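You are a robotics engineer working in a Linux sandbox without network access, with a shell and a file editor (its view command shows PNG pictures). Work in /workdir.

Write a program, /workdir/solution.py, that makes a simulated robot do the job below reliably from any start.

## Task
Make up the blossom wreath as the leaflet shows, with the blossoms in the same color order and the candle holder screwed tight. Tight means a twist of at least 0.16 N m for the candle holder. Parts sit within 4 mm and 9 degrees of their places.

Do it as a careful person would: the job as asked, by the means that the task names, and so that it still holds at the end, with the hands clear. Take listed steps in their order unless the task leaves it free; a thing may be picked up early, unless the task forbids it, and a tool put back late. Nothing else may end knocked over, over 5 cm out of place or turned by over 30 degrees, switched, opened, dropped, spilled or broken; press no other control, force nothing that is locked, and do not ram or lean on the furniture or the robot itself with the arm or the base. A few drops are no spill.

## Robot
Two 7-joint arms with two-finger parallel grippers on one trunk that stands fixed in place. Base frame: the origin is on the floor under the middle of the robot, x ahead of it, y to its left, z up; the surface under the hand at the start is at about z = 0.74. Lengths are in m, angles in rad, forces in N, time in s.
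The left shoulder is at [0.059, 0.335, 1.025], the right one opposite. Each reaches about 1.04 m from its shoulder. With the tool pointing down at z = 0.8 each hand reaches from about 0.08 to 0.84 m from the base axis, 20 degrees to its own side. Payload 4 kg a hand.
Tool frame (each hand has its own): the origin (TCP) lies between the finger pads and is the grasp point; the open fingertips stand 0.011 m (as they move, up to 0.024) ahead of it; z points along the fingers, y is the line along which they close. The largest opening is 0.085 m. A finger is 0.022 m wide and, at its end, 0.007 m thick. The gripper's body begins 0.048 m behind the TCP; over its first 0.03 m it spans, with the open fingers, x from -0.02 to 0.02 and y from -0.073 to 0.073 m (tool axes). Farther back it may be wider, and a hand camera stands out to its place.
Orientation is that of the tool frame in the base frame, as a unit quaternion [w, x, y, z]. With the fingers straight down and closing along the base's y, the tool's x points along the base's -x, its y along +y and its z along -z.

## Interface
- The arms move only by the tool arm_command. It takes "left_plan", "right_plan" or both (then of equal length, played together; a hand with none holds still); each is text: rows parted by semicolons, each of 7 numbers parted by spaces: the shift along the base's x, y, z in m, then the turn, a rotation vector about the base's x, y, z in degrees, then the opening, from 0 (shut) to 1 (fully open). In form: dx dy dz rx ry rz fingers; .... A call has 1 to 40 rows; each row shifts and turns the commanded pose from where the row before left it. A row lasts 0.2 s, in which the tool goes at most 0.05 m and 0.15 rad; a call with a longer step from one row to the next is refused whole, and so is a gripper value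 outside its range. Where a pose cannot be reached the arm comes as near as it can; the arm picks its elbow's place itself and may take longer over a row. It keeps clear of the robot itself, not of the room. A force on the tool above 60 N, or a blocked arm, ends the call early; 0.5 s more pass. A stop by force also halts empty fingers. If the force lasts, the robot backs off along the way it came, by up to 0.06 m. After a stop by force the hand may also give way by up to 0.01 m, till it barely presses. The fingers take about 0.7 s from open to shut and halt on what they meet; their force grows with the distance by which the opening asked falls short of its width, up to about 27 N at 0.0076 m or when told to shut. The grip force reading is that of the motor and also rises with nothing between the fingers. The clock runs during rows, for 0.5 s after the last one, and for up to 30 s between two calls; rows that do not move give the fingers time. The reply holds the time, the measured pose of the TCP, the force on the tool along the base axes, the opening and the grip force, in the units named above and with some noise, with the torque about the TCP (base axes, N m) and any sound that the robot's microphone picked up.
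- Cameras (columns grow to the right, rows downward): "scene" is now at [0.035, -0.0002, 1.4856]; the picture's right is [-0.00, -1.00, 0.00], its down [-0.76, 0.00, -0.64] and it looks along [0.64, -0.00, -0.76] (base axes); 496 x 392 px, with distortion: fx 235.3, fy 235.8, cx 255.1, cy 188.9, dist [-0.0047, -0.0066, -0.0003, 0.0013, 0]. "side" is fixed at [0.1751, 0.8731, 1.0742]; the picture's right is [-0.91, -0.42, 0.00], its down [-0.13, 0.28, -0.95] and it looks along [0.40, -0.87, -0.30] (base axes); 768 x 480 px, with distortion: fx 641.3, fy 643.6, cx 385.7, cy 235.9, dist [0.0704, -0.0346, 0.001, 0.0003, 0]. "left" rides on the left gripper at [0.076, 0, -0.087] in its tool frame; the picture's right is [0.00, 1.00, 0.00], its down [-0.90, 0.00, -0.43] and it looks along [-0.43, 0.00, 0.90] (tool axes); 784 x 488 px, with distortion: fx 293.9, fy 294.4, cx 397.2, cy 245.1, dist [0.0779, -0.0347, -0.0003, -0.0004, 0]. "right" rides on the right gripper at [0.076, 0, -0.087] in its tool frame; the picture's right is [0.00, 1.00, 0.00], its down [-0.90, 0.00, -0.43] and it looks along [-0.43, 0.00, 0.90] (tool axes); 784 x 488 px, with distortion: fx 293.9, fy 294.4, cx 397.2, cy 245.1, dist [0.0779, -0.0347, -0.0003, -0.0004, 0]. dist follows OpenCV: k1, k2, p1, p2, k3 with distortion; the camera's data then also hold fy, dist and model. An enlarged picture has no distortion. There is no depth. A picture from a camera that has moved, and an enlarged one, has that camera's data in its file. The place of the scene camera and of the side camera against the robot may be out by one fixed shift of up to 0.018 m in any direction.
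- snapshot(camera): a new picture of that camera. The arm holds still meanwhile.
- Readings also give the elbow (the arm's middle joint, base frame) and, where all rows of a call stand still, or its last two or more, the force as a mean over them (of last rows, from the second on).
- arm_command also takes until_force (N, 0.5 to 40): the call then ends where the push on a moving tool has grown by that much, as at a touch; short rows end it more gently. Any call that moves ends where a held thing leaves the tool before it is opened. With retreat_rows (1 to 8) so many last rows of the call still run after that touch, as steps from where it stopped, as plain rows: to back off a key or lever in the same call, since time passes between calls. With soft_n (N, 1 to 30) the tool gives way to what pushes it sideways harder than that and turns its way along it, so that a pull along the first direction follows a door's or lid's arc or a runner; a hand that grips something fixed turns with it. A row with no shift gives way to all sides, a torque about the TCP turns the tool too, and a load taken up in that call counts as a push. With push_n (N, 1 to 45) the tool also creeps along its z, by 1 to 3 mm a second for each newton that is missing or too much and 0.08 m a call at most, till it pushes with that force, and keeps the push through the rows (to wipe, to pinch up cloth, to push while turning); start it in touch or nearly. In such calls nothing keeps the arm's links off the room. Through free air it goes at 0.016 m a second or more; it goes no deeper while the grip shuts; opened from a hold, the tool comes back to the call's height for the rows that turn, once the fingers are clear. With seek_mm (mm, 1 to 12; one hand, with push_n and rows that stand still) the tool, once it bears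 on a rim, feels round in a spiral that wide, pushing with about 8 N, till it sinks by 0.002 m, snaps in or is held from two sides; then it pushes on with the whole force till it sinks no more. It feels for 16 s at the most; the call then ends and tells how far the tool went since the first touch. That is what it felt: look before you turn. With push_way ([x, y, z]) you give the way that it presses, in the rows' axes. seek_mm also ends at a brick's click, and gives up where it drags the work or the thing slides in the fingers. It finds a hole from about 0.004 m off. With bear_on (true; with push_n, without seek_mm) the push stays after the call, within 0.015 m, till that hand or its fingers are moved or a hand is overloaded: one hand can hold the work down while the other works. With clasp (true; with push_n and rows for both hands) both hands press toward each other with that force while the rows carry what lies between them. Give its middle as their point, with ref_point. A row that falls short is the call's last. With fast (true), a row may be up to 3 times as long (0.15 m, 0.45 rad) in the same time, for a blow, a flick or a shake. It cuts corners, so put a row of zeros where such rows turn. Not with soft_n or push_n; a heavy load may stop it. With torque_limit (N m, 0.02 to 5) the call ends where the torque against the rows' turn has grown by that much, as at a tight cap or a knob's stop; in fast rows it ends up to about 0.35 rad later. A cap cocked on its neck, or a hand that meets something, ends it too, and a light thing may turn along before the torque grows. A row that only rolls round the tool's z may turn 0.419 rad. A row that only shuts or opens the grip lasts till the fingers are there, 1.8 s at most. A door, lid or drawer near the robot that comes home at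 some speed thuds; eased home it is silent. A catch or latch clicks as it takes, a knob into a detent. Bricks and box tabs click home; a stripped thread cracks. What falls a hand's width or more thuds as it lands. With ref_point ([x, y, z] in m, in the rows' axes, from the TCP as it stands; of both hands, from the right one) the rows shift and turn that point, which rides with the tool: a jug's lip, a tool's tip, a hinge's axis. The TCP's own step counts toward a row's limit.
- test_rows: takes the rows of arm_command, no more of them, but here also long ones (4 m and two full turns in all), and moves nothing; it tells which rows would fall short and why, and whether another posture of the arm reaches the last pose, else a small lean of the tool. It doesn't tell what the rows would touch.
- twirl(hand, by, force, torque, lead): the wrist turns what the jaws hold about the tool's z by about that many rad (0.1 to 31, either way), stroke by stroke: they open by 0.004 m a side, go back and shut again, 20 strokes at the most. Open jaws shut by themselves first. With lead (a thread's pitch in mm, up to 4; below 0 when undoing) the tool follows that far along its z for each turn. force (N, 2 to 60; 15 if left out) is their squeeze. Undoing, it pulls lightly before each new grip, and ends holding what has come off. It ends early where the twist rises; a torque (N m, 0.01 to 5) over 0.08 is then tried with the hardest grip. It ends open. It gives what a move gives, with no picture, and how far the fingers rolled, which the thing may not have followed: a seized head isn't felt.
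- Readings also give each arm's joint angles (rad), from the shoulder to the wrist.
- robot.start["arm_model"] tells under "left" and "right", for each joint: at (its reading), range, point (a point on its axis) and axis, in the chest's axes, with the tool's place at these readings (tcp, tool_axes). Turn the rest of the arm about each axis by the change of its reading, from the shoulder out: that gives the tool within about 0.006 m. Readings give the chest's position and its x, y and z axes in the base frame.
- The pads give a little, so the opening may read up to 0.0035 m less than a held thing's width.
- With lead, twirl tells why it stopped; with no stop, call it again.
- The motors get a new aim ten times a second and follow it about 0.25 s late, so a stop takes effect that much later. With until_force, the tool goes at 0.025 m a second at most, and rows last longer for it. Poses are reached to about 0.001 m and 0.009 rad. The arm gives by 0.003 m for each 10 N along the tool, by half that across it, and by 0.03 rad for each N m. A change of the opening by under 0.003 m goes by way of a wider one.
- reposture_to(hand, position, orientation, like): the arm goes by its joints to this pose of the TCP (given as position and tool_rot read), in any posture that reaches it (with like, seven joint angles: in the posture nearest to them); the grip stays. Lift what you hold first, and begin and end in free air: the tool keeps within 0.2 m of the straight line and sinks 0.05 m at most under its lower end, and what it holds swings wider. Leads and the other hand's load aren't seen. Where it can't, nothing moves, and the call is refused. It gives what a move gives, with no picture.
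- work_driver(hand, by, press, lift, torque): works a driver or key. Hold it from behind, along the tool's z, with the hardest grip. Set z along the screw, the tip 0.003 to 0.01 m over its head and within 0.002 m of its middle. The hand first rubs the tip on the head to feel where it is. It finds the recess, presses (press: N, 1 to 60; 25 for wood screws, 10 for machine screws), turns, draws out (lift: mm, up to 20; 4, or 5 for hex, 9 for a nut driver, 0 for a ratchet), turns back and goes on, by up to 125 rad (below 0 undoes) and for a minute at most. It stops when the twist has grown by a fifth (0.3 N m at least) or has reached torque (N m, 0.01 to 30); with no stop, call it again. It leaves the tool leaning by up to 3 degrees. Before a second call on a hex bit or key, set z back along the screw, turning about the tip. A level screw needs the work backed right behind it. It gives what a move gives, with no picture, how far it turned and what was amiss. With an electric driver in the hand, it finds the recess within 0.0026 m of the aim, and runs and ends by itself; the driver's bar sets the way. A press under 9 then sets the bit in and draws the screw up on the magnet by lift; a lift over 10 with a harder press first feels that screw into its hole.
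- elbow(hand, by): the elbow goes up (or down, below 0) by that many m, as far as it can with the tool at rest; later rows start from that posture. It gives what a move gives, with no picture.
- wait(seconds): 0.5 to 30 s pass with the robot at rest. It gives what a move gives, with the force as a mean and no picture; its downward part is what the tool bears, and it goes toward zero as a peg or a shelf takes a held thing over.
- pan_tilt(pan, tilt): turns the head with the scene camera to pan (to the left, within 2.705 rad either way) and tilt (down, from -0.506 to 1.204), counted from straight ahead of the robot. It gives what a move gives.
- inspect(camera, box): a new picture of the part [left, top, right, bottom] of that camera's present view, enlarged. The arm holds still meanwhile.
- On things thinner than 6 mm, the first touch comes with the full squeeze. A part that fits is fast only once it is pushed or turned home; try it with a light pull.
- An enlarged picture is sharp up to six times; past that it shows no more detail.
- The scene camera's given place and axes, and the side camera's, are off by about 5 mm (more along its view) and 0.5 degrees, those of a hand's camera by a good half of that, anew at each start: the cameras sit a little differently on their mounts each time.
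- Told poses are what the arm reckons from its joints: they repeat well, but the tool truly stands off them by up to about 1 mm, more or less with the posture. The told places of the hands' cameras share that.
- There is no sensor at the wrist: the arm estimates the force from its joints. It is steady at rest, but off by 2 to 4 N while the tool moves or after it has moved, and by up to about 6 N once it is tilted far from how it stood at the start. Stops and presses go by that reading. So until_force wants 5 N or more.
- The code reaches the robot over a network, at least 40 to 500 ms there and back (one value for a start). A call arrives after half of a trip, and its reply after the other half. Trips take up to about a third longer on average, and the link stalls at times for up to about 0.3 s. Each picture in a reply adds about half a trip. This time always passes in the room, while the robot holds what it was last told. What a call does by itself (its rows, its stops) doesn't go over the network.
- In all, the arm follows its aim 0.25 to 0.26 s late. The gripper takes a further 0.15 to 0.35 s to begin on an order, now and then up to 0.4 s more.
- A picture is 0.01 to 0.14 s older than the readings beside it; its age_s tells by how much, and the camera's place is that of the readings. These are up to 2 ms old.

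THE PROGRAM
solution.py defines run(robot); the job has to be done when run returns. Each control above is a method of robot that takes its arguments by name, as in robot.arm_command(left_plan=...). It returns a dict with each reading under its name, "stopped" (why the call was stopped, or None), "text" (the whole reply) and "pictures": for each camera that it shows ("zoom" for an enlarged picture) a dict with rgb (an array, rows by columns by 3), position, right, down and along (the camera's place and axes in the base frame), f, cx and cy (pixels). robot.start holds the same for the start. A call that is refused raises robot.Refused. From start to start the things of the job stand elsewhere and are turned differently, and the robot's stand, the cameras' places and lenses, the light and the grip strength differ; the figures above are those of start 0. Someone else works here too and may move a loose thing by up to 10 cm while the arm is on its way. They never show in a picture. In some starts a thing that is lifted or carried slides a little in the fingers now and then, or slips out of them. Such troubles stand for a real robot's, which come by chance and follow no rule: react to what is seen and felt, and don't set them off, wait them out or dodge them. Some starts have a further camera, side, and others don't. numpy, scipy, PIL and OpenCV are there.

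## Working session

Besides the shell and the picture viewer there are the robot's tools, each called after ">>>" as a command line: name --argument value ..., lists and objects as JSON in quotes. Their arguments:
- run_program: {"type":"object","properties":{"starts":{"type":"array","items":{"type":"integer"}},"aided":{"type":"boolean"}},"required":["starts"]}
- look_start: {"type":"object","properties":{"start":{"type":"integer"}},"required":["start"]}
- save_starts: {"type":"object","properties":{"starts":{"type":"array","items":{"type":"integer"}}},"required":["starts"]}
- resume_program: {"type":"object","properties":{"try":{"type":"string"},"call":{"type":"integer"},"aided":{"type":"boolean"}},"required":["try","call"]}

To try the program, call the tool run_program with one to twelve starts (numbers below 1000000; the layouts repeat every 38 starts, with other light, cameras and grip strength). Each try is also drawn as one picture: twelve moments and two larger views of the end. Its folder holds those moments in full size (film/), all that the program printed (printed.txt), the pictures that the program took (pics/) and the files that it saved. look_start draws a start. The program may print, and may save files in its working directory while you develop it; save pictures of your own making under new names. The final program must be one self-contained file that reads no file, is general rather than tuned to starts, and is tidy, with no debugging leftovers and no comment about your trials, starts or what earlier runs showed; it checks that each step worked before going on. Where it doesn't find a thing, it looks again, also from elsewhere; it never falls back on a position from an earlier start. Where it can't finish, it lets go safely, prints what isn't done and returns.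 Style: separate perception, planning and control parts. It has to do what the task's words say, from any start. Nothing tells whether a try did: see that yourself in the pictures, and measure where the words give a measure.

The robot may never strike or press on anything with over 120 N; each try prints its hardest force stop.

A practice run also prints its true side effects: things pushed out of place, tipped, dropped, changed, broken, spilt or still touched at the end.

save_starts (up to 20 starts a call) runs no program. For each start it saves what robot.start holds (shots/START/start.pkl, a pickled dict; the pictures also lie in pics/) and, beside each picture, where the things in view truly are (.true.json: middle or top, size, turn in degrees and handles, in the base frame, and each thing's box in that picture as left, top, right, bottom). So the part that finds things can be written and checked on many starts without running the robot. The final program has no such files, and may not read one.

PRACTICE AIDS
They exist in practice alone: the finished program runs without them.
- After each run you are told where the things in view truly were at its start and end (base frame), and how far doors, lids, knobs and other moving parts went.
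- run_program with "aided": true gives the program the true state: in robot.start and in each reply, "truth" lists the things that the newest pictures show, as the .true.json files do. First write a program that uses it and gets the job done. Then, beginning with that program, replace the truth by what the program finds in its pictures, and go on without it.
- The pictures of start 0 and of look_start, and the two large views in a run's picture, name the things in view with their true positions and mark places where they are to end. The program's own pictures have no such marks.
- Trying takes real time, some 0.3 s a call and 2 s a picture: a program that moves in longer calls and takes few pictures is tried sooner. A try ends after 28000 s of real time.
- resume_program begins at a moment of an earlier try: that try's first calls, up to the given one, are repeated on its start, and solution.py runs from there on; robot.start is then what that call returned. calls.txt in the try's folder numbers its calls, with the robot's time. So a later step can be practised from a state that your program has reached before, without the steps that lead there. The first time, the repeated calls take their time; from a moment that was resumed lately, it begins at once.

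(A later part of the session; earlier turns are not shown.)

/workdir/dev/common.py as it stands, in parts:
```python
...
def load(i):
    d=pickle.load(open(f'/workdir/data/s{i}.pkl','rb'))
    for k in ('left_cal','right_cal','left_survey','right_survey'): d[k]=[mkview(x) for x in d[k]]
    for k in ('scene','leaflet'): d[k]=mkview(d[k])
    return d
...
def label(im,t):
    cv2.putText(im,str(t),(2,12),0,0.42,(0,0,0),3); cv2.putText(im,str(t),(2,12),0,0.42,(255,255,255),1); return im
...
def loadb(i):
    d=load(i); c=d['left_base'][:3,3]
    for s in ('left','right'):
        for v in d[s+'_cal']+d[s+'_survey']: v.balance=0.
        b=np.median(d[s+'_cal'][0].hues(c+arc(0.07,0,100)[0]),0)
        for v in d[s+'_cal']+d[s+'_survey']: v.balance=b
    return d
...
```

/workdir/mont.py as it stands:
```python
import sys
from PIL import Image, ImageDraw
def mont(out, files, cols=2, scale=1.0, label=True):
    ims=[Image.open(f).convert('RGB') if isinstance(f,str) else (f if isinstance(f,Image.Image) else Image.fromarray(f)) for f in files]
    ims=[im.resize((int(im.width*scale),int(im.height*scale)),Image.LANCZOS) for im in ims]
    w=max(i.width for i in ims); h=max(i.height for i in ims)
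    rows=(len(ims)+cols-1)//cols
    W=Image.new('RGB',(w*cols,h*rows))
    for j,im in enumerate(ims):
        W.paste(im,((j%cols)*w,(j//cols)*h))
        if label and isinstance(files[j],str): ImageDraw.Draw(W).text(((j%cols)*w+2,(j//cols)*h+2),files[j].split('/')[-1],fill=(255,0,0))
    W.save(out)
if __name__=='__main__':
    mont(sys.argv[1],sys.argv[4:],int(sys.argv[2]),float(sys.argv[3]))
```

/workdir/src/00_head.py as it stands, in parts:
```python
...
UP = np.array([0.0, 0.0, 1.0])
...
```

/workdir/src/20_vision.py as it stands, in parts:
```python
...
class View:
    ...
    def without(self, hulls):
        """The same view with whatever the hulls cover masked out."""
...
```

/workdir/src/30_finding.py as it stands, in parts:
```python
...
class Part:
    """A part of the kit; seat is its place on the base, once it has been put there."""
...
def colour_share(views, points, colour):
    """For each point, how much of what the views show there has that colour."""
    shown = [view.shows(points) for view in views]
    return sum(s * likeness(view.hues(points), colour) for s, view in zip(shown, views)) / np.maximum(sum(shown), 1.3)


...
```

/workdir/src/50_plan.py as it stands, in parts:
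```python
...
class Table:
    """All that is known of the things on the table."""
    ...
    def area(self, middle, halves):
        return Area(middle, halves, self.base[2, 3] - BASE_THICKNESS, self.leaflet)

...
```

```bash
cd /workdir && cat src/30_finding.py src/35_leaflet.py src/37_terrain.py
```

```text
# =============================================================================
# Perception: finding the loose parts
# =============================================================================

# The parts' hues, and how far they spread.
HUES = {"green": ((-0.42, -0.27), (0.21, 0.30)), "brass": ((0.10, -0.72), (0.22, 0.48)),
        "white": ((-0.125, 0.17), (0.06, 0.11)), "pink": ((0.40, 0.45), (0.25, 0.18)),
        "yellow": ((0.04, -0.62), (0.16, 0.36)), "purple": ((0.10, 0.77), (0.20, 0.30)),
        "wood": ((0.01, 0.0), (0.08, 0.13)), "mat": ((-0.23, 0.32), (0.07, 0.11))}
BLOSSOM_COLOURS = ("white", "pink", "yellow", "purple")
# The support from which a fit leaves no doubt, and the share of it that will do.
SURE = {"quarter": 0.62, "blossom": 0.55, "leaf": 0.48, "dish": 0.42, "holder": 0.5, "candle": 0.45, "glass": 0.36}
FAIR = 0.62


@dataclass(eq=False)
class Part:
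    """A part of the kit; seat is its place on the base, once it has been put there."""
    kind: str
    colour: str
    pose: np.ndarray = None
    seat: np.ndarray = None

    def __str__(self):
        return f"{self.colour} {self.kind}"

    @property
    def shape(self):
        return SHAPES[self.kind]

    @property
    def middle(self):
        return apply(self.pose, self.shape.skin.mean(0))

    @property
    def hulls(self):
        return [apply(self.pose, hull) for hull in self.shape.hulls]

    def covers(self, place):
        spots = apply(self.pose, self.shape.skin) if self.kind == "quarter" else self.middle[None]
        return np.linalg.norm((spots - place) * [1, 1, 0.7], axis=1).min() < (0.012 if len(spots) > 1 else 0.024)


def likeness(hues, colour):
    middle, width = HUES[colour]
    off = (hues - middle) / width
    return 1 / (1 + (off[..., 0] ** 2 + off[..., 1] ** 2) ** 3)


def colour_share(views, points, colour):
    """For each point, how much of what the views show there has that colour."""
    shown = [view.shows(points) for view in views]
    return sum(s * likeness(view.hues(points), colour) for s, view in zip(shown, views)) / np.maximum(sum(shown), 1.3)


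def nearest_views(views, point, count=4):
    around = point + arc(0.035, 0, 12)[0]
    return sorted((v for v in views if v.shows(around).mean() > 0.45),
                  key=lambda v: flat_distance(v.eye, point) - 0.4 * v.shows(around).mean())[:count]


class Area:
    """A level grid on the mat over which things are sought, leaving out the leaflet."""

    CELL = 2 * MM

    def __init__(self, middle, halves, ground, leaflet):
        xs, ys = (at + spread(half, self.CELL) for at, half in zip(middle, halves))
        self.points, self.leaflet = grid(xs, ys, [ground]).reshape(len(xs), len(ys), 3), leaflet

    def peaks(self, layers, heights, least):
        """The places where maps, one for each height, have their peaks; the highest first."""
        best, level = np.max(layers, 0).astype(np.float32), np.argmax(layers, 0)
        cells = np.nonzero((best > least) & (best == cv2.dilate(best, np.ones((19, 19)))))
        places = self.points[cells] + np.outer(np.asarray(heights)[level[cells]], UP)
        places = places[np.argsort(-best[cells])]
        behind, aside, _ = apply(inverse(self.leaflet), places).T
        return list(places[(behind < -0.01) | (abs(aside) > 0.215)])

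    def patches(self, views, colour, size):
        """The middles of patches of a colour that are about that size."""
        heights, layers = np.arange(4, 55, 10) * MM, []
        for height in heights:
            share = colour_share(views, self.points[::2, ::2] + height * UP, colour)
            share = cv2.resize(share, self.points.shape[1::-1])
            agreed, wide = (cv2.GaussianBlur(share ** 3, (0, 0), k * size / self.CELL) for k in (0.25, 0.55))
            doubted = cv2.GaussianBlur(share * (1 - share), (0, 0), 0.55 * size / self.CELL)
            layers.append((agreed - 1.1 * wide) * (wide / (wide + doubted + 1e-3)) ** 2)
        return self.peaks(layers, heights, 0.004)

    def rings(self, views, shape):
        """The middles of level circles that could be a round part's rim."""
        across = spread(max(shape.rim_radii) + 4 * MM, self.CELL)
        offsets = across[:, None] + 1j * across
        ring = sum(np.exp(-((abs(offsets) - r) / (1.8 * MM)) ** 2) for r in shape.rim_radii)
        ring /= ring.sum()
        facing = ring * np.exp(2j * np.angle(offsets))
        heights, layers = shape.rim_z + np.array([-7, 0, 14]) * MM, []
        for height in heights:
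            total, count = 0, 0.7
            for view in views:
                pixels = view.project(self.points + height * UP)
                shown = np.float32(sample(view.clear, pixels) > 0)
                plan = cv2.GaussianBlur(view.colours(pixels, 1.0), (0, 0), 0.6)
                light = plan.mean(-1, keepdims=True)
                dx, dy = np.gradient(np.dstack([light, 1.7 * (plan - light)]), axis=(0, 1))
                weight = shown / ((dx * dx + dy * dy).sum(-1) + (0.7 * shape.faint * (light[..., 0] + 40)) ** 2)
                total += (cv2.filter2D((dx * dx - dy * dy).sum(-1) * weight, -1, facing.real)
                          + cv2.filter2D((2 * dx * dy).sum(-1) * weight, -1, facing.imag))
                count += cv2.filter2D(shown, -1, ring)
            layers.append(total / count)
        return [place - (shape.rim_z - shape.skin[:, 2].mean()) * UP for place in self.peaks(layers, heights, 0.15)]


def centred(shape, middle, rotation):
    return make_pose(middle - rotation @ shape.skin.mean(0), rotation)


def leanings(most):
    """Rotations that lean z to all sides, by up to most and about 18 degrees apart."""
    return [turn(tilt * heading(side)) for tilt in np.arange(0, most + 0.01, 18 * DEG)
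            for side in np.linspace(0, 2 * np.pi, int(20 * np.sin(tilt)) + 1, endpoint=False)]


def with_petals_matched(fit, views, prior):
    """A blossom's fit, turned about its stem so that the petals' ruffles match."""
    shape = SHAPES["blossom"]
    count = len(shape.edge)
    matches = [match_edges(view, shape, fit.pose, 2 * MM) for view in views]
    misses, slopes, weights = [], [], []
    for m in matches:
        rim = m.index < count
        rolled = np.array([shape.edge[(m.index[rim] - k) % count] @ turn(UP * k * 2 * np.pi / count).T
                           for k in range(count)])
        misses.append(((m.view.project(apply(fit.pose, rolled)) - m.pixels[rim]) * m.normals[rim]).sum(-1))
        slopes.append(m.slopes(fit.pose)[rim])
        weights.append(m.weights[rim])
    misses, slopes, weights = np.hstack(misses), np.vstack(slopes), np.hstack(weights)
    misses -= (misses * weights) @ slopes @ np.linalg.solve(slopes.T @ (slopes * weights[:, None]) + prior, slopes.T)
    likeliest = np.argsort(np.abs(misses) @ weights)[:3]
    return best_of(fit_pose(shape, spun(fit.pose, k * 2 * np.pi / count), views, prior, (MM, 0.7 * MM, 0.5 * MM))
                   for k in likeliest)


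def refit(kind, pose, views, prior, coarseness=2 * MM):
    """The exact pose of a part whose pose is known as well as the prior says."""
    shape = SHAPES[kind]
    fit = best_of([fit_pose(shape, pose, views, prior), home_in(shape, pose, views, prior, coarseness)])
    return best_of([fit, with_petals_matched(fit, views, prior)]) if kind == "blossom" else fit


def blossom_colour(hues):
    """The blossom colour that is nearest to most of the hues."""
    red, blue = np.median(hues, 0)
    if blue > 0.3 and red > -0.03:
        return "purple" if blue - red > 0.38 else "pink"
    return "yellow" if blue < -0.17 else "white"


def confirm(part, pose, views, shift=3 * MM, lean=0.15):
    """Fits a part that lies near a pose. A fit on the wrong colour has no support."""
    shape, poses = part.shape, [pose]
    if part.kind == "quarter":
        centre = make_pose(-RING_MIDDLE * heading(0))
        poses += [spun(pose @ centre, slide * DEG) @ inverse(centre) for slide in (-30, -15, 15, 30)]
        pose = poses[pose_scores(shape, pose, np.array(poses), views, 2.5 * MM).argmax()]
        lean /= 3
    fit = refit(part.kind, pose, views, stiffness(shift, lean, lever=pose[:3, :3] @ shape.skin.mean(0)))
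    skin = apply(fit.pose, shape.skin)
    hues = np.concatenate([view.hues(skin)[view.shows(skin)] for view in views] + [np.zeros((1, 2))])
    if (likeness(hues, "green").mean() > 0.4) != (part.colour == "green") and part.kind != "glass":
        fit.support = 0.0
    if part.kind == "blossom" and blossom_colour(hues) != part.colour:
        fit.support = 0.0
    return fit


def trials_at(part, middle, views, most_lean):
    """For each lean of a part, the pose in which its silhouette best covers a patch of colour."""
    shape = part.shape
    spins = {"quarter": np.arange(0, 360, 5), "leaf": np.arange(0, 72, 14.4)}.get(part.kind, np.zeros(1)) * DEG
    cell = 3 * MM if part.kind == "quarter" else 1.5 * MM
    half, play = 36, 20
    plane = middle + cell * grid(spread(half + play, 1), spread(half + play, 1), [0])
    colours = {part.colour, "green" if part.kind == "blossom" else part.colour}
    patches = [np.float32(view.shows(plane) * np.max([likeness(view.hues(plane), c) for c in colours], 0))
               .reshape(2 * (half + play) + 1, -1) for view in views]
    sights = np.array([(view.eye - middle) / (view.eye - middle)[2] for view in views])
    shifts = grid(spread(12, 1), spread(12, 1), spread(0.018, 3 * MM) / cell) @ np.r_[np.eye(3)[:2], [sights.mean(0)]]
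    cells = [np.clip(np.round(shifts - shifts[:, 2:] * sight).astype(int) + play, 0, 2 * play).T for sight in sights]

    def best_cover(pose):
        hulls = [(apply(pose, hull) - middle) / cell for hull in shape.hulls]
        cover = 0
        for patch, sight, (rows, columns, _) in zip(patches, sights, cells):
            shadow = np.zeros((2 * half + 1,) * 2, np.float32)
            for hull in hulls:
                corners = np.round(8 * ((hull - hull[:, 2:] * sight)[:, 1::-1] + half))
                cv2.fillConvexPoly(shadow, cv2.convexHull(corners.astype(np.int32, order="C")), 1, shift=3)
            margin = cv2.dilate(shadow, np.ones((9, 9))) - shadow
            cover += cv2.matchTemplate(patch, shadow - margin, cv2.TM_CCORR)[rows, columns] / shadow.sum()
        return Fit(shifted(pose, cell * shifts[cover.argmax()]), cover.max() / len(views))

    return [best_of(best_cover(centred(shape, middle, leaning @ turn(UP * spin))) for spin in spins)
            for leaning in leanings(min(most_lean, 18 * DEG) if part.kind == "quarter" else most_lean)]


def trial_poses(part, views, area, known, tipped):
    """Rough poses in which a part might lie, the likeliest first."""
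    shape, has_rim = part.shape, part.kind not in ("quarter", "leaf")

    def worthwhile(places, count):
        return [place for place in places
                if len(nearest_views(views, place)) > 1 and not any(other.covers(place) for other in known)][:count]

    standing = []
    for place in worthwhile(area.rings(views, shape), 24) if has_rim else ():
        pose, near = centred(shape, place, np.eye(3)), nearest_views(views, place)
        if part.kind != "blossom" or colour_share(near, apply(pose, shape.skin), part.colour).mean() > 0.15:
            standing.append(best_shift(shape, pose, near, grid(*[spread(2 * MM, 2 * MM)] * 3), 1.5 * MM))
    if part.colour not in HUES or (has_rim and not tipped):
        return [fit.pose for fit in ranked(standing)]
    rest = [view.without(hull for other in known if other.kind != "glass" for hull in other.hulls) for view in views]
    places = worthwhile(area.patches(rest, part.colour, 0.04 if tipped else 0.055), 6 if tipped else 16)
    if part.kind == "blossom":
        places += worthwhile(area.patches(rest, "green", 0.018), 3)
    by_place = [ranked(trials_at(part, place, nearest_views(views, place, 3), 144 * DEG * tipped)) for place in places]
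    by_rank = [ranked(fits) for fits in zip(*by_place)]
    return [fit.pose for fits in [*by_rank[:1], ranked(standing)[:3], *by_rank[1:5]] for fit in fits]


def find_parts(sought, known, views, area):
    """Gives a pose to each sought part that the views show, and tells which are still missing.

    Parts that stand are sought first, then those that lie tipped.
    """
    missing, known = list(sought), list(known)
    for tipped in (False, True):
        for kind, colour in dict.fromkeys((part.kind, part.colour) for part in missing):
            alike = [part for part in missing if (part.kind, part.colour) == (kind, colour)]
            doubtful = []

            def is_free(pose):
                return not any(other.covers(Part(kind, colour, pose).middle) for other in known)

            def accept(fit):
                if alike and is_free(fit.pose):
                    known.append(alike.pop(0))
                    known[-1].pose = fit.pose
                    missing.remove(known[-1])

            poses = filter(is_free, trial_poses(alike[0], views, area, known, tipped))
            for pose in islice(poses, 2 * len(alike) + (20 if tipped else 4)):
                near = nearest_views(views, Part(kind, colour, pose).middle)
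                if alike and len(near) > 1:
                    fit = confirm(alike[0], pose, near)
                    if 0.5 < fit.support / SURE[kind] < 1.2:
                        fit = best_of([fit, confirm(alike[0], fit.pose, near, 5 * MM, 0.2)])
                    if fit.support > SURE[kind] + 0.1 * tipped:
                        accept(fit)
                    elif tipped and fit.support > FAIR * SURE[kind]:
                        doubtful.append(fit)
            for fit in ranked(doubtful):
                accept(fit)
    return missing
# =============================================================================
# Perception: the leaflet
# =============================================================================

# An A3 sheet that leans back by 30 degrees; the origin is the middle of its lower edge.
LEAFLET_CORNERS = np.array([[0, 0.21, 0], [0, -0.21, 0], [0, -0.21, 0.297], [0, 0.21, 0.297]])
LEAFLET = Wire([line(a, b, 25) for a, b in zip(LEAFLET_CORNERS, np.roll(LEAFLET_CORNERS, -1, 0))],
               [box_corners((-0.003, -0.213, z), (0.01, 0.213, z + 0.01)) for z in np.arange(0, 0.295, 0.01)])
LEAFLET_LEAN = turn([0, 30 * DEG, 0])
# Its picture of the wreath from above: the middle, and the radius on which the picks stand.
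PLAN_MIDDLE, PLAN_RADIUS = np.array([0, -0.1265, 0.044]), 0.028
EYELET_ANGLES = (15 + 30 * np.arange(12)) * DEG


def find_leaflet(scene, views, base):
    """The leaflet's pose behind the base, from the scene camera's view and the hands' views."""
    start = make_pose(base[:3, 3] - 16 * MM * UP, LEAFLET_LEAN)
    shifts = grid(np.arange(0.13, 0.34, 0.008), spread(0.3, 0.008), [0])
    trials = ranked(best_shift(LEAFLET, nudged(start, np.r_[0, 0, 0, UP * yaw]), [scene], shifts, 5 * MM)
                    for yaw in spread(21 * DEG, 3 * DEG))
    prior = stiffness((0.012, 0.012, MM), (0.003, 0.01, 0.04))
    fits = [home_in(LEAFLET, trial.pose, views, prior, 5 * MM) for trial in trials[:3]]
    return best_of(fits + [Fit(trials[0].pose, min(trials[0].support, 0.3))])


def read_eyelet_colours(view, leaflet):
    """The colour of the pick in each eyelet, anticlockwise from a seam, or None if it can't be read."""
    names = ("green",) + BLOSSOM_COLOURS
    onto_sheet = np.array([[0, 0, 1], [0, 1, 0], [0, 0, 0]])
    spots = (PLAN_RADIUS * heading(EYELET_ANGLES)[:, None] + arc(3.6 * MM, 0, 12)[0]) @ onto_sheet + PLAN_MIDDLE
    places = apply(leaflet, spots + grid([0], spread(0.024, MM), spread(0.024, MM))[:, None, None])
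    paper = np.median(view.hues(apply(leaflet, PLAN_MIDDLE + arc(0.048, 0, 60)[0] @ onto_sheet)), 0)
    expected = np.array([HUES[name][0] for name in names]) - HUES["white"][0] + paper
    misses = np.linalg.norm(view.hues(places)[..., None, :] - expected, axis=-1).mean(2)
    is_leaf = np.arange(12) % 3 == 1
    best = np.where(is_leaf, misses[..., 0], misses[..., 1:].min(-1)).sum(1).argmin()
    colours = [names[k] for k in misses[best].argmin(1)]
    whole = colours[1::3] == ["green"] * 4 and all(colours.count(name) == 2 for name in BLOSSOM_COLOURS)
    return colours if whole and view.shows(places[best]).all() else None
# =============================================================================
# Perception: what else lies on the table
# =============================================================================

MAT_THICKNESS, RACK_HEIGHT, CLUTTER_HEIGHT = 8 * MM, 18 * MM, 80 * MM


def map_terrain(views, area, base, parts):
    """Hulls of the mat, of the racks on it and of the other things behind it."""
    views = [view.without(hull for part in parts for hull in part.hulls) for view in views]
    points = area.points

    def blobs(mask, least, height):
        mask = cv2.morphologyEx(np.uint8(mask), cv2.MORPH_OPEN, np.ones((int(least / area.CELL),) * 2))
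        outlines = cv2.findContours(mask, cv2.RETR_EXTERNAL, cv2.CHAIN_APPROX_SIMPLE)[0]
        corners = [cv2.convexHull(o)[:, 0] for o in sorted(outlines, key=cv2.contourArea, reverse=True)]
        return [points[c[:, 1], c[:, 0]] + height * UP for c in corners], corners

    on_base = flat_distance(points, base[:3, 3]) < BASE_RADIUS + 5 * MM
    mat_colour = colour_share(views, points, "mat")
    mats, corners = blobs((mat_colour > 0.5) | on_base, 6 * MM, 0)
    on_mat = cv2.fillConvexPoly(np.zeros(on_base.shape, np.uint8), corners[0], 1) > 0
    raised_wood = colour_share(views, points + RACK_HEIGHT * UP, "wood") > 0.6
    racks, _ = blobs(raised_wood & on_mat & ~on_base, 12 * MM, RACK_HEIGHT)
    table = points - MAT_THICKNESS * UP
    covered = (colour_share(views, table, "wood") < 0.15) & (sum(view.shows(table) for view in views) > 0)
    beside_leaflet = abs(apply(inverse(area.leaflet), table)[..., 1]) > 0.28
    behind = points[..., 0] > base[0, 3] + BASE_RADIUS
    clutter, _ = blobs(covered & behind & beside_leaflet & ~on_mat, 0.03, CLUTTER_HEIGHT)
    return mats[:1] + racks + clutter
```

```bash
cd /workdir && cat src/40_kinematics.py src/45_paths.py src/50_plan.py src/60_arm.py
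```

```text
# =============================================================================
# Planning: the arms' postures
# =============================================================================


class Chain:
    """One arm's joints. All methods take and give arrays of many postures at once."""

    def __init__(self, model, chest):
        self.rest = np.array(model["at"])
        self.low, self.high = np.array(model["range"]).T
        self.points = apply(chest, model["point"])
        self.axes = unit(model["axis"]) @ chest[:3, :3].T
        self.tool = chest @ make_pose(model["tcp"], turn(rotvec(np.array(model["tool_axes"]).T)))

    def forward(self, joints):
        """The tool's poses, and a point on each joint's axis with that axis."""
        joints = np.atleast_2d(joints)
        poses = np.tile(np.eye(4), (len(joints), 1, 1))
        points, axes = [], []
        for angle, point, axis in zip((joints - self.rest).T, self.points, self.axes):
            points.append(poses[:, :3, :3] @ point + poses[:, :3, 3])
            axes.append(poses[:, :3, :3] @ axis)
            skew = np.cross(np.eye(3), axis)
            own = np.eye(3) + np.sin(angle)[:, None, None] * skew + (1 - np.cos(angle))[:, None, None] * (skew @ skew)
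            poses[:, :3, :3] = poses[:, :3, :3] @ own
            poses[:, :3, 3] = points[-1] - poses[:, :3, :3] @ point
        return poses @ self.tool, np.stack(points, 1), np.stack(axes, 1)

    def solve(self, targets, joints, ease=np.ones(7), rounds=12):
        """The least change of the joints that reaches the targets, and whether it does."""
        joints = np.array(np.atleast_2d(joints), float)
        for _ in range(rounds):
            poses, points, axes = self.forward(joints)
            miss = np.c_[targets[..., :3, 3] - poses[:, :3, 3],
                         rotvec(targets[..., :3, :3] @ poses[:, :3, :3].transpose(0, 2, 1))]
            slopes = np.concatenate([np.cross(axes, poses[:, None, :3, 3] - points), axes], 2) * ease[:, None]
            gram = slopes.transpose(0, 2, 1) @ slopes + 1e-4 * np.eye(6)
            change = (slopes @ np.linalg.solve(gram, miss[..., None]))[..., 0] * ease
            joints += change / np.maximum(1, np.abs(change).max(1, keepdims=True) / 0.5)
        return joints, np.abs(miss).max(1) < 2e-3

    def follow(self, poses, joints):
        """The postures that the arm takes along a path, or None where it can't."""
        track = []
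        for pose in poses:
            joints, reached = self.solve(pose, joints, rounds=4)
            if not reached[0]:
                return None
            track.append(joints[0])
        return np.array(track)

    def strain(self, joints, strip):
        """How bad postures are. The arm is to stay over the strip (least y, greatest y)."""
        joints = np.atleast_2d(joints)
        points = self.forward(joints)[1]
        elbow, wrist = points[:, 3], points[:, 5]
        slack = np.minimum(joints - self.low, self.high - joints)
        sideways = np.c_[elbow[:, 1], wrist[:, 1]]
        outside = np.maximum(0, np.maximum(strip[0] - sideways, sideways - strip[1])).max(1)
        cost = (outside / 0.015) ** 2 + (np.maximum(0, 0.4 - slack) ** 2).sum(1) * 15
        cost += np.maximum(0, 0.3 - abs(joints[:, 5])) * 4
        barred = (slack.min(1) < 0.08) | (elbow[:, 2] < points[:, 1, 2] + 0.05) | (wrist[:, 0] < 0.14)
        return np.where(barred, np.inf, cost)

    def postures(self, targets, strip):
        """For each tool pose, the best posture with the elbow up, and its cost."""
        swivels = np.array([0, -0.5, 0.5, -1.0, 1.0])
        targets = np.repeat(np.reshape(targets, (-1, 4, 4)), len(swivels), 0)
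        joints = np.tile([0, 0.6, 0, 1.6, 0, 0.95, 0], (len(targets), 1))
        joints[:, 2] = np.resize(swivels, len(targets))
        hand_length = np.linalg.norm(self.tool[:3, 3] - self.points[5])
        wanted = targets[:, :3, 3] - hand_length * targets[:, :3, 2] - self.points[0]
        present = self.forward(joints)[1][:, 5] - self.points[0]
        joints[:, 0] = wrap(azimuth(wanted.T) - azimuth(present.T)) * self.axes[0, 2]
        poses, _, axes = self.forward(joints)
        rest = poses[:, :3, :3].transpose(0, 2, 1) @ targets[:, :3, :3]
        joints[:, 6] = (np.arctan2(rest[:, 1, 0] - rest[:, 0, 1], rest[:, 0, 0] + rest[:, 1, 1])
                        * (axes[:, 6] * poses[:, :3, 2]).sum(1))
        fixed_swivel = 1.0 - np.eye(7)[2]
        joints = self.solve(targets, joints, fixed_swivel, rounds=10)[0]
        flipped = joints * [1, 1, 1, 1, 1, -1, 1] + [0, 0, 0, 0, np.pi, 0, np.pi]
        joints = np.stack([joints, flipped], 1).reshape(-1, 7)
        joints, reached = self.solve(np.repeat(targets, 2, 0), joints, fixed_swivel, rounds=4)
        joints = wrap(joints)
        cost = self.strain(joints, strip) + 0.4 * abs(joints[:, 2]) + 0.2 * abs(joints[:, 4])
        cost = np.where(reached, cost, np.inf).reshape(-1, 2 * len(swivels))
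        best = np.arange(len(cost)), cost.argmin(1)
        return joints.reshape(len(cost), -1, 7)[best], cost[best]
# =============================================================================
# Planning: free room and paths
# =============================================================================


def cloud(hulls, spacing):
    """Points on the edges and diagonals of hulls, about one in each cell of that size."""
    points = np.concatenate([np.linspace(a, b, int(np.linalg.norm(a - b) / spacing) + 2)
                             for hull in hulls for a, b in combinations(hull, 2)])
    points = np.concatenate(list(hulls) + [points])
    return points[np.unique(np.round(points / spacing), axis=0, return_index=True)[1]]


@lru_cache(maxsize=None)
def hand_cloud(opening_mm):
    """Points of the fingers' ends, and of the rest of the hand, in the tool frame."""
    fingers = finger_hulls(opening_mm * MM)
    return cloud(fingers[:4], 6 * MM), cloud(fingers[4:] + HAND_HULLS, 16 * MM)


class HeightMap:
    """The height of whatever stands on the table, over a grid."""

    CELL, CORNER, SIZE = 3 * MM, np.array([-0.1, -1.0]), (670, 440)

    def __init__(self, ground, hulls):
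        heights = np.full(self.SIZE, ground, np.float32)
        for hull in sorted(hulls, key=lambda h: h[:, 2].max()):
            cv2.fillConvexPoly(heights, cv2.convexHull(self.cells(hull)), float(max(ground, hull[:, 2].max())))
        self._grown = {0: heights}

    def cells(self, points):
        cells = np.round((points[..., :2] - self.CORNER) / self.CELL).astype(np.int32)
        return np.clip(cells, 0, np.array(self.SIZE[::-1], np.int32) - 1)

    def clearance(self, poses, points, berth):
        """For each pose, the least height of its points over anything within berth of them."""
        grow = int(round(berth / self.CELL))
        if grow not in self._grown:
            disc = cv2.getStructuringElement(cv2.MORPH_ELLIPSE, (2 * grow + 1,) * 2)
            self._grown[grow] = cv2.dilate(self._grown[0], disc)
        poses = np.reshape(poses, (-1, 4, 4))
        placed = points @ poses[:, :3, :3].transpose(0, 2, 1) + poses[:, None, :3, 3]
        cells = self.cells(placed)
        return (placed[..., 2] - self._grown[grow][cells[..., 1], cells[..., 0]]).min(1)


def straight(start, end, pace, spin=0.14):
    """Poses from start (left out) to end, at most pace and spin apart."""
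    step = step_between(start, end)
    count = int(np.ceil(max(np.linalg.norm(step[:3]) / pace, np.linalg.norm(step[3:]) / spin, 1e-9)))
    return [nudged(start, step * k / count) for k in range(1, count + 1)]


def roll_between(start, end):
    """The turn about the tool's z that is left once that axis is swung into place."""
    rest = (swing(start[:3, 2], end[:3, 2]) @ start[:3, :3]).T @ end[:3, :3]
    return np.arctan2(rest[1, 0], rest[0, 0])


def sweep(start, end, roll, bow, pace):
    """Poses from start to end that roll the tool by roll and bow out sideways by bow."""
    way = end[:3, 3] - start[:3, 3]
    lean = rotvec(swing(start[:3, 2], end[:3, 2]))
    count = int(max((np.linalg.norm(way) + abs(bow)) / pace, np.hypot(np.linalg.norm(lean), roll) / 0.14)) + 1
    aside = bow * unit(np.cross(way, UP))
    return np.array([spun(nudged(start, np.r_[s * way + np.sin(np.pi * s) * aside, s * lean]), s * roll)
                     for s in np.linspace(0, 1, count + 1)])


def lifted_over(heights, poses, points, gap):
    """The poses raised into one arch that keeps the points gap above everything."""
    needed = poses[:, 2, 3] + np.maximum(0, gap - heights.clearance(poses, points, 15 * MM))
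    poses = poses.copy()
    poses[:, 2, 3] = np.minimum(np.maximum.accumulate(needed), np.maximum.accumulate(needed[::-1])[::-1])
    return poses


def plan_route(chain, joints, start, end, heights, points, strip, pace, gap=15 * MM):
    """A clear path that the arm can follow from its posture, or None."""
    short = roll_between(start, end)
    bearable = max(chain.strain(joints, strip)[0], chain.postures(end, strip)[1][0]) + 0.7
    bows = np.array([0, -0.15, 0.15, -0.3, 0.3, -0.45, 0.45]) * min(0.3, flat_distance(start[:3, 3], end[:3, 3]))
    for roll in (short, short - np.copysign(2 * np.pi, short)):
        arches = [lifted_over(heights, sweep(start, end, roll, bow, pace), points, gap) for bow in bows]
        arch = arches[np.argmin([a[:, 2, 3].max() + 0.25 * abs(bow) for a, bow in zip(arches, bows)])]
        path = [start]
        for pose in [*arch, end]:
            if np.abs(step_between(path[-1], pose)).max() > 1e-5:
                path += straight(path[-1], pose, min(1.3 * pace, 0.049), 0.148)
        track = chain.follow(path, joints)
        if track is not None and chain.strain(track, strip).max() <= min(bearable, 1e3):
            return path[1:]
    return None


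def viewpoint(eye, target, yaw, mount):
    """The tool pose that puts its camera at eye, with the target well clear of the fingers."""
    upright = pointing_down(yaw)
    sight = upright @ [-np.sin(14 * DEG), 0, np.cos(14 * DEG)]
    rotation = swing(sight, unit(target - eye)) @ upright
    return make_pose(eye - rotation @ mount[:3, 3], rotation)
# =============================================================================
# Planning: the order of work, and the grips
# =============================================================================

KIT = ([("quarter", "green")] * 4 + [("dish", "brass"), ("holder", "brass"), ("candle", "white")]
       + [("blossom", colour) for colour in BLOSSOM_COLOURS] * 2 + [("leaf", "green")] * 4 + [("glass", "clear")])
DISH_FLOOR, CUP_FLOOR = 2.7 * MM, 15.2 * MM


@dataclass
class Handling:
    """How a kind of part is gripped and put in.

    width is its size between the pads, low the height of the fingertips on it, squeeze how much
    less than the width is asked of the fingers, and depth how far it goes down from the first
    possible touch to its seat.
    """
    width: float
    low: float
    squeeze: float
    depth: float


HANDLING = {kind: Handling(*np.array(sizes) * MM) for kind, sizes in {
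    "quarter": (43.5, 4.0, 9, 17.4), "dish": (60.2, 3.0, 9, 13.0), "holder": (42.2, 16.0, 9, 10.3),
    "leaf": (13.7, 25.5, 9, 16.0), "blossom": (12.4, 35.0, 9, 16.0),
    "candle": (34.0, 34.0, 7, 18.2), "glass": (52.4, 88.0, 7, 12.0)}.items()}


@dataclass(eq=False)
class Step:
    kind: str
    colour: str
    seat: np.ndarray


def steps_of_leaflet(eyelet_colours):
    """The leaflet's steps in their order, with each part's seat in the frame of the base."""
    def on_ring(angle, z):
        return make_pose(RING_MIDDLE * heading(angle) + z * UP, turn(UP * angle))

    def picks(kind, colour):
        return [Step(kind, colour, on_ring(angle, RING_HEIGHT - STEM_LENGTH))
                for angle, wanted in zip(EYELET_ANGLES, eyelet_colours) if wanted == colour]

    return ([Step("quarter", "green", on_ring(angle * DEG, 0)) for angle in (225, 315, 135, 45)]
            + [Step("dish", "brass", np.eye(4)), Step("holder", "brass", make_pose(DISH_FLOOR * UP))]
            + picks("leaf", "green") + [step for colour in BLOSSOM_COLOURS for step in picks("blossom", colour)]
            + [Step("candle", "white", make_pose((DISH_FLOOR + CUP_FLOOR) * UP)),
               Step("glass", "clear", make_pose(DISH_FLOOR * UP))])


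class Table:
    """All that is known of the things on the table."""

    def __init__(self, base):
        self.base, self.leaflet, self.terrain = base, None, None
        self.parts = [Part(kind, colour) for kind, colour in KIT]
        self.middle = base[:3, 3] - BASE_THICKNESS * UP

    def known(self, but=None):
        return [part for part in self.parts if part.pose is not None and part is not but]

    def seated(self, kind):
        return [part for part in self.parts if part.kind == kind and part.seat is not None]

    def strip(self, side):
        """The least and the greatest y for an arm's elbow and wrist: over its own half of the table."""
        return sorted(self.middle[1] + side * np.array([-0.2, 0.53]))

    def area(self, middle, halves):
        return Area(middle, halves, self.base[2, 3] - BASE_THICKNESS, self.leaflet)

    def heights(self, but=None):
        mat = self.base[2, 3] - BASE_THICKNESS
        hulls = [hull for part in self.known(but) for hull in part.hulls]
        hulls += [apply(self.base, arc(BASE_RADIUS, 0, 48)[0])]
        hulls += [apply(self.base @ pose, hull) for shape, pose in BARE_BASE.members for hull in shape.hulls]
        if self.leaflet is not None:
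            hulls += [apply(self.leaflet, hull) for hull in LEAFLET.hulls]
        if self.terrain is None:
            return HeightMap(mat + SHAPES["glass"].height, hulls)
        return HeightMap(mat - MAT_THICKNESS, hulls + self.terrain)

    def move_base(self, base):
        for part in self.parts:
            if part.seat is not None:
                part.pose = base @ inverse(self.base) @ part.pose
        self.base = base


def open_width(kind):
    return HANDLING[kind].width + 13 * MM


def hand_on(kind, spin, lean=0.0, higher=0.0):
    """The tool's pose on a part. spin is the camera's side; lean raises that side of the hand.

    A leaning hand takes a pick's knob with the pads' lower corners, clear of its crown.
    """
    handling, rotation = HANDLING[kind], pointing_down(spin) @ turn([0, lean, 0])
    tip = fingertip_depth(handling.width)
    if kind in ("leaf", "blossom"):
        side = 1 if lean < 0 else -1
        on_tool = [side * 11 * MM, 0, tip]
        on_part = side * np.interp(abs(lean), (0, 25 * DEG), (11 * MM, 3.5 * MM)) * heading(spin)
    else:
        on_tool, on_part = [0, 0, tip - 9 * MM], 9 * MM * UP
    return make_pose(on_part + (handling.low + higher) * UP - rotation @ on_tool, rotation)


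def backed_off(tool, distance):
    return shifted(tool, -distance * tool[:3, 2])


def tool_costs(tools, width, heights, chain, joints, strip):
    """How awkward it is for the open hand to come to each tool pose; inf where it can't."""
    tools = np.array(tools)
    fingers, body = hand_cloud(round(width / MM))
    cost = 1.5 * (1 + tools[:, 2, 2])
    for berth, weight in ((3 * MM, np.inf), (6 * MM, 0.8), (12 * MM, 0.3), (21 * MM, 0.1)):
        tight = ((heights.clearance(tools, fingers, berth) < 1.2 * MM)
                 | (heights.clearance(tools, body, 2 * berth) < 2 * berth))
        cost[tight] += weight
    free = np.isfinite(cost)
    if free.any():
        postures, strain = chain.postures(tools[free], strip)
        cost[free] += strain + 0.06 * abs(postures[:, 6] - joints[6])
        cost[free] += chain.postures([backed_off(tool, 0.08) for tool in tools[free]], strip)[1]
    return cost


def placings(kind, seat, grip):
    """The tool poses that put a part, gripped so, on its seat."""
    return [spun(seat, spin) @ grip for spin in ([0] if kind == "quarter" else np.arange(0, 360, 15) * DEG)]


def plan_grip(part, seat, heights, chain, joints, strip):
    """The tool's pose on a part that serves best both to take it and to put it down, or None."""
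    kind, tilt = part.kind, tilt_of(part.pose)
    spins = np.array([90, 270] if kind == "quarter" else range(0, 360, 15)) * DEG
    if tilt > 20 * DEG:
        spins = spins + (kind != "quarter") * azimuth(part.pose[2, :3])
    leans = np.array([0] if tilt < 20 * DEG or kind in ("quarter", "dish") else [0, -15, 15, 25, 35, 45, 55]) * DEG
    best, least = None, 12.0
    for lean, higher in grid(leans, [0, 1.5 * MM, 3 * MM]):
        extra = 1.2 * abs(lean) + 0.3 * (lean < 0) + 0.6 * higher / MM
        if extra < least:
            grips = [hand_on(kind, spin, lean, higher) for spin in spins]
            cost = extra + tool_costs([part.pose @ g for g in grips], open_width(kind), heights, chain, joints, strip)
            if cost.min() < least:
                at_seat = tool_costs([seat @ g for g in grips], open_width(kind), heights, chain, joints, strip)
                cost += at_seat if kind == "quarter" else at_seat.min()
            if cost.min() < least:
                best, least = grips[cost.argmin()], cost.min()
    return best
# =============================================================================
# Control: an arm with its gripper and camera
# =============================================================================


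class Trouble(Exception):
    """A step did not work out."""


class Link:
    """The robot and its newest readings."""

    def __init__(self, robot):
        self.robot, self.readings = robot, robot.start

    def call(self, tool, **arguments):
        try:
            reply = getattr(self.robot, tool)(**arguments)
        except self.robot.Refused as refusal:
            raise Trouble(f"{tool} was refused: {refusal}") from refusal
        if "clock" in reply:
            self.readings = reply
        return reply

    def enlarge(self, camera, whole, points):
        """A picture of the part of a camera's whole view that holds the points."""
        size = np.array(whole.rgb.shape[1::-1])
        pixels = np.clip(whole.project(points), 0, size)
        half = size * np.clip((np.ptp(pixels, axis=0) / size).max(), 1 / 6, 1) / 2
        middle = np.clip((pixels.min(0) + pixels.max(0)) / 2, half, size - half)
        box = np.round(np.r_[middle - half, middle + half]).astype(int).tolist()
        return self.call("inspect", camera=camera, box=box)["pictures"]["zoom"]


class Arm:
    """aim and width are the commanded pose and opening; mount is the camera's pose on the tool."""

    def __init__(self, link, name):
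        self.link, self.name = link, name
        start = link.readings
        chest = make_pose(start["chest position"], np.array(start["chest axes"]).T)
        self.chain = Chain(link.robot.start["arm_model"][name], chest)
        self.side = 1 if name == "left" else -1
        self.aim, self.width = self.pose, min(self.opening, WIDEST)
        self.whole = start["pictures"][name]
        self.mount = inverse(self.pose) @ told_pose(self.whole)

    def reading(self, key):
        return np.array(self.link.readings[f"{self.name}_{key}"])

    @property
    def pose(self):
        return make_pose(self.reading("position"), Rotation.from_quat(np.roll(self.reading("tool_rot"), -1)).as_matrix())

    @property
    def joints(self):
        return self.reading("joint angles")

    @property
    def opening(self):
        return float(self.reading("opening"))

    @property
    def force(self):
        return self.reading("contact_force")

    def run(self, poses, rest=0, **options):
        """Goes through the poses, one a row, and rests. Tells why it was stopped, if it was."""
        poses = list(poses)
        poses += [poses[-1] if poses else self.aim] * rest
        for first in range(0, len(poses), 40):
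            batch = poses[first:first + 40]
            rows = [np.r_[step_between(a, b) / [1, 1, 1, DEG, DEG, DEG], self.width / WIDEST]
                    for a, b in zip([self.aim] + batch, batch)]
            plan = "; ".join(" ".join(f"{value:.6f}" for value in row) for row in rows)
            stopped = self.link.call("arm_command", **{f"{self.name}_plan": plan}, **options)["stopped"]
            self.aim = self.pose if stopped else batch[-1]
            if stopped:
                return stopped
        return None

    def slide(self, pose, pace, rest=0, **options):
        return self.run(straight(self.aim, pose, pace), rest, **options)

    def set_width(self, width, rest=1):
        self.width = float(np.clip(width, 0, WIDEST))
        self.run([], rest)

    def reposture(self, pose, joints):
        self.link.call("reposture_to", hand=self.name, position=pose[:3, 3].tolist(), like=joints.tolist(),
                       orientation=np.roll(Rotation.from_matrix(pose[:3, :3]).as_quat(), 1).tolist())
        self.aim = self.pose

    def look(self, points):
        """An enlarged view of the points, with the fingers masked out."""
        camera = self.pose @ self.mount
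        picture = self.link.enlarge(self.name, View(self.whole, camera), points)
        return View(picture, camera).without(apply(self.pose, h) for h in finger_hulls(self.opening) + [PALM])
```

```bash
cd /workdir && cat dev/collect.py dev/common.py dev/t.py
```

```text
import pickle,time
def run(robot):
    link=Link(robot); arms=[Arm(link,n) for n in('left','right')]; out={'start':robot.start['truth']}
    base=find_base([View(p,told_pose(p)) for c,p in robot.start['pictures'].items() if c!='side'],0.76).pose
    c=base[:3,3].copy(); strip=(c[1]-0.53,c[1]+0.6); H=HeightMap(0.865,[])
    def travel(a,T,rest=2):
        path=plan_route(a.chain,a.joints,a.aim,T,H,np.concatenate(hand_cloud(85)),strip,0.045)
        if path is None:
            q,cost=a.chain.postures(T,strip); print('reposture',a.name,T[:3,3],cost,a.joints,q)
            if not np.isfinite(cost[0]): return
            a.reposture(T,q[0]); path=[]
        s=a.run(path,rest)
        if s or np.linalg.norm(a.pose[:3,3]-T[:3,3])>0.002: print('short',s,a.pose[:3,3]-T[:3,3])
    def park(a): travel(a,make_pose([0.40,c[1]+a.side*0.42,1.05],pointing_down(-a.side*90*DEG)),0)
    park(arms[1])
    for a in arms:
        tools,views,bases=[],[],[]
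        for yaw,lean,dist in ((170,14,0.30),(140,38,0.31),(80,-12,0.28),(-10,14,0.26)):
            yaw*=-a.side*DEG; eye=c+dist*(heading(yaw)*np.sin(lean*DEG)+UP*np.cos(lean*DEG))
            travel(a,viewpoint(eye,c,yaw,a.mount)); v=a.look(c+arc(0.15,0,16)[0]); f=fit_bare_base(v,base); base=f.pose
            tools.append(a.pose); views.append(v); bases.append(f.pose); sup=locals().get("sup",[])+[round(float(f.support),2)]
        m0=a.mount; a.mount,base=calibrate(tools,views,bases,a.mount); c=base[:3,3].copy()
        print('CAL',a.name,(step_between(m0,a.mount)*1000).round(1),c.round(4),(rotvec(base[:3,:3])/DEG).round(2),sup[-4:])
        out[a.name+'_cal']=views; out[a.name+'_base']=base; S=[]
        for dx,dy in ((0.07,0),(-0.07,0),(-0.07,0.19),(0.07,0.19),(0.07,0.38),(-0.07,0.38)):
            eye=c+[dx,a.side*dy,0.31]; tg=c+[dx,a.side*(dy+0.077),0]
            travel(a,viewpoint(eye,tg,-a.side*90*DEG,a.mount)); S.append(a.look(tg+np.array([[-0.27-dx,0,0],[0.27-dx,0,0]])))
        out[a.name+'_survey']=S; park(a)
    w=link.call('snapshot',camera='scene')['pictures']['scene']; W=View(w,told_pose(w)); out['scene']=W
    p=link.enlarge('scene',W,c+np.array([[0.15,0.3,0],[0.15,-0.3,0],[0.4,0,0.3]])); out['leaflet']=View(p,told_pose(p))
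    for k,v in out.items():
        for x in (v if isinstance(v,list) else [v]):
            if isinstance(x,View): x._smoothed={}
    out={k:([x.__dict__ if isinstance(x,View) else x for x in v] if isinstance(v,list) else v.__dict__ if isinstance(v,View) else v) for k,v in out.items()}
    pickle.dump(out,open('survey.pkl','wb'))
import os; os.environ["OMP_NUM_THREADS"]=os.environ["OPENBLAS_NUM_THREADS"]="1"
import sys,glob,pickle,json,time
sys.path.insert(0,'/workdir')
for _f in sorted(glob.glob('/workdir/src/*.py')): exec(compile(open(_f).read(),_f,'exec'))
from mont import mont
np.set_printoptions(precision=4,suppress=True,linewidth=200)
def told(p):
    U,_,Vt=np.linalg.svd(np.c_[p['right'],p['down'],p['along']]); return make_pose(p['position'],U@Vt)
def draw(view,items,scale=1,gain=1):
    im=cv2.resize(np.clip(view.rgb*float(gain),0,255).astype(np.uint8),None,fx=scale,fy=scale,interpolation=cv2.INTER_AREA if scale<1 else cv2.INTER_CUBIC)
    for k,(shape,pose) in enumerate(items):
        for u in outline(view,shape,pose)[2]: cv2.circle(im,tuple((((u+.5)*scale-.5)*16).astype(int)),12,(255,0,0),-1,cv2.LINE_AA,4)
    return im
def mkview(d):
    v=View.__new__(View); v.__dict__.update(d); v.smoothed={}; return v
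def load(i):
    d=pickle.load(open(f'/workdir/data/s{i}.pkl','rb'))
    for k in ('left_cal','right_cal','left_survey','right_survey'): d[k]=[mkview(x) for x in d[k]]
    for k in ('scene','leaflet'): d[k]=mkview(d[k])
    return d
def crop(v,p,half=0.05,size=200,items=(),gain=1):
    u=v.project(np.array(p)); r=half/v.pixel_size(np.array(p)); s=size/(2*r)
    M=np.array([[s,0,size/2-s*u[0]],[0,s,size/2-s*u[1]]]); im=cv2.warpAffine(np.clip(v.rgb*float(gain),0,255).astype(np.uint8),M,(size,size),flags=cv2.INTER_CUBIC)
    for shape,pose in items:
        for q in outline(v,shape,pose)[2]: cv2.circle(im,tuple(((q*s+M[:,2])*16).astype(int)),8,(255,0,0),-1,cv2.LINE_AA,4)
    return im
def label(im,t):
    cv2.putText(im,str(t),(2,12),0,0.42,(0,0,0),3); cv2.putText(im,str(t),(2,12),0,0.42,(255,255,255),1); return im
def near(views,p,n):
    return sorted([v for v in views if v.shows(np.array(p))],key=lambda v:flat_distance(v.eye,p))[:n]
def loadb(i):
    d=load(i); c=d['left_base'][:3,3]
    for s in ('left','right'):
        for v in d[s+'_cal']+d[s+'_survey']: v.balance=0.
        b=np.median(d[s+'_cal'][0].hues(c+arc(0.07,0,100)[0]),0)
        for v in d[s+'_cal']+d[s+'_survey']: v.balance=b
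    return d
cv2.setNumThreads(1)
exec(open('dev/common.py').read())
from multiprocessing import Pool
class R: pass
def job(i):
    d=loadb(i); V=d['left_survey']+d['right_survey']; T=Table(d['left_base']); T.leaflet=pickle.load(open('data/leaflet.pkl','rb'))[i]; T.parts=[Part(*f) for f in pickle.load(open('data/found.pkl','rb'))[i]]
    T.terrain=map_terrain(V,T.area(T.middle,(0.3,0.56)),T.base,T.parts); H=T.heights(); c=H.cells(T.middle)
    im=cv2.applyColorMap(np.uint8(np.clip((H._grown[0]-0.738)/0.15,0,1)**0.6*255),cv2.COLORMAP_TURBO)[c[1]-187:c[1]+187,c[0]-80:c[0]+110,::-1].transpose(1,0,2)[::-1,::-1].copy()
    r=R(); r.start=pickle.load(open(f'shots/{i}/start.pkl','rb')); link=Link(r); arms=[Arm(link,n) for n in('left','right')]; s=f'{i}:'; t=time.time()
    for p in T.parts:
        a=arms[int(p.middle[1]<T.middle[1])]; seat=T.base@[x for x in steps_of_leaflet(['purple','green','yellow','pink','green','white']*2) if (x.kind,x.colour)==(p.kind,p.colour)][0].seat
        g=plan_grip(p,seat,T.heights(p),a.chain,a.joints,T.strip(a.side))
        if g is None: s+=f' {p} NONE({tilt_of(p.pose)/DEG:.0f},{azimuth(p.pose[:3,2])/DEG:.0f})'
        elif tilt_of(p.pose)>0.3: s+=f' {p}({tilt_of(p.pose)/DEG:.0f},{azimuth(p.pose[:3,2])/DEG:.0f}) lean {np.arcsin(g[2,0])/DEG:.0f} tool {180-tilt_of(p.pose@g)/DEG:.0f}'
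    return s+f' {time.time()-t:.0f}s',label(im,i)
Rs=Pool(2).map(job,range(20),1); print(' | '.join(r[0] for r in Rs)); mont('v/a.png',[r[1] for r in Rs[:16]],4)
```

```bash
cd /workdir && cat > dev/t2.py <<'E'
exec(open('dev/common.py').read())
from multiprocessing import Pool
def job(i):
    d=loadb(i); V=d['left_survey']+d['right_survey']; T=Table(d['left_base']); T.leaflet=pickle.load(open('data/leaflet.pkl','rb'))[i]; T.parts=[Part(*f) for f in pickle.load(open('data/found.pkl','rb'))[i]]
    A=T.area(T.middle,(0.3,0.56)); V=[v.without(h for p in T.parts for h in p.hulls) for v in V]
    m=colour_share(V,A.points,'mat'); w=colour_share(V,A.points+RACK_HEIGHT*UP,'wood')
    im=np.uint8(np.dstack([w,m*0,m])*255)[::-1,::-1].copy()
    return label(cv2.resize(im,None,fx=0.7,fy=0.7),i)
Rs=Pool(2).map(job,range(16),1); mont('v/a.png',Rs,4)
E
python dev/t2.py
```

```text
(no output)
```

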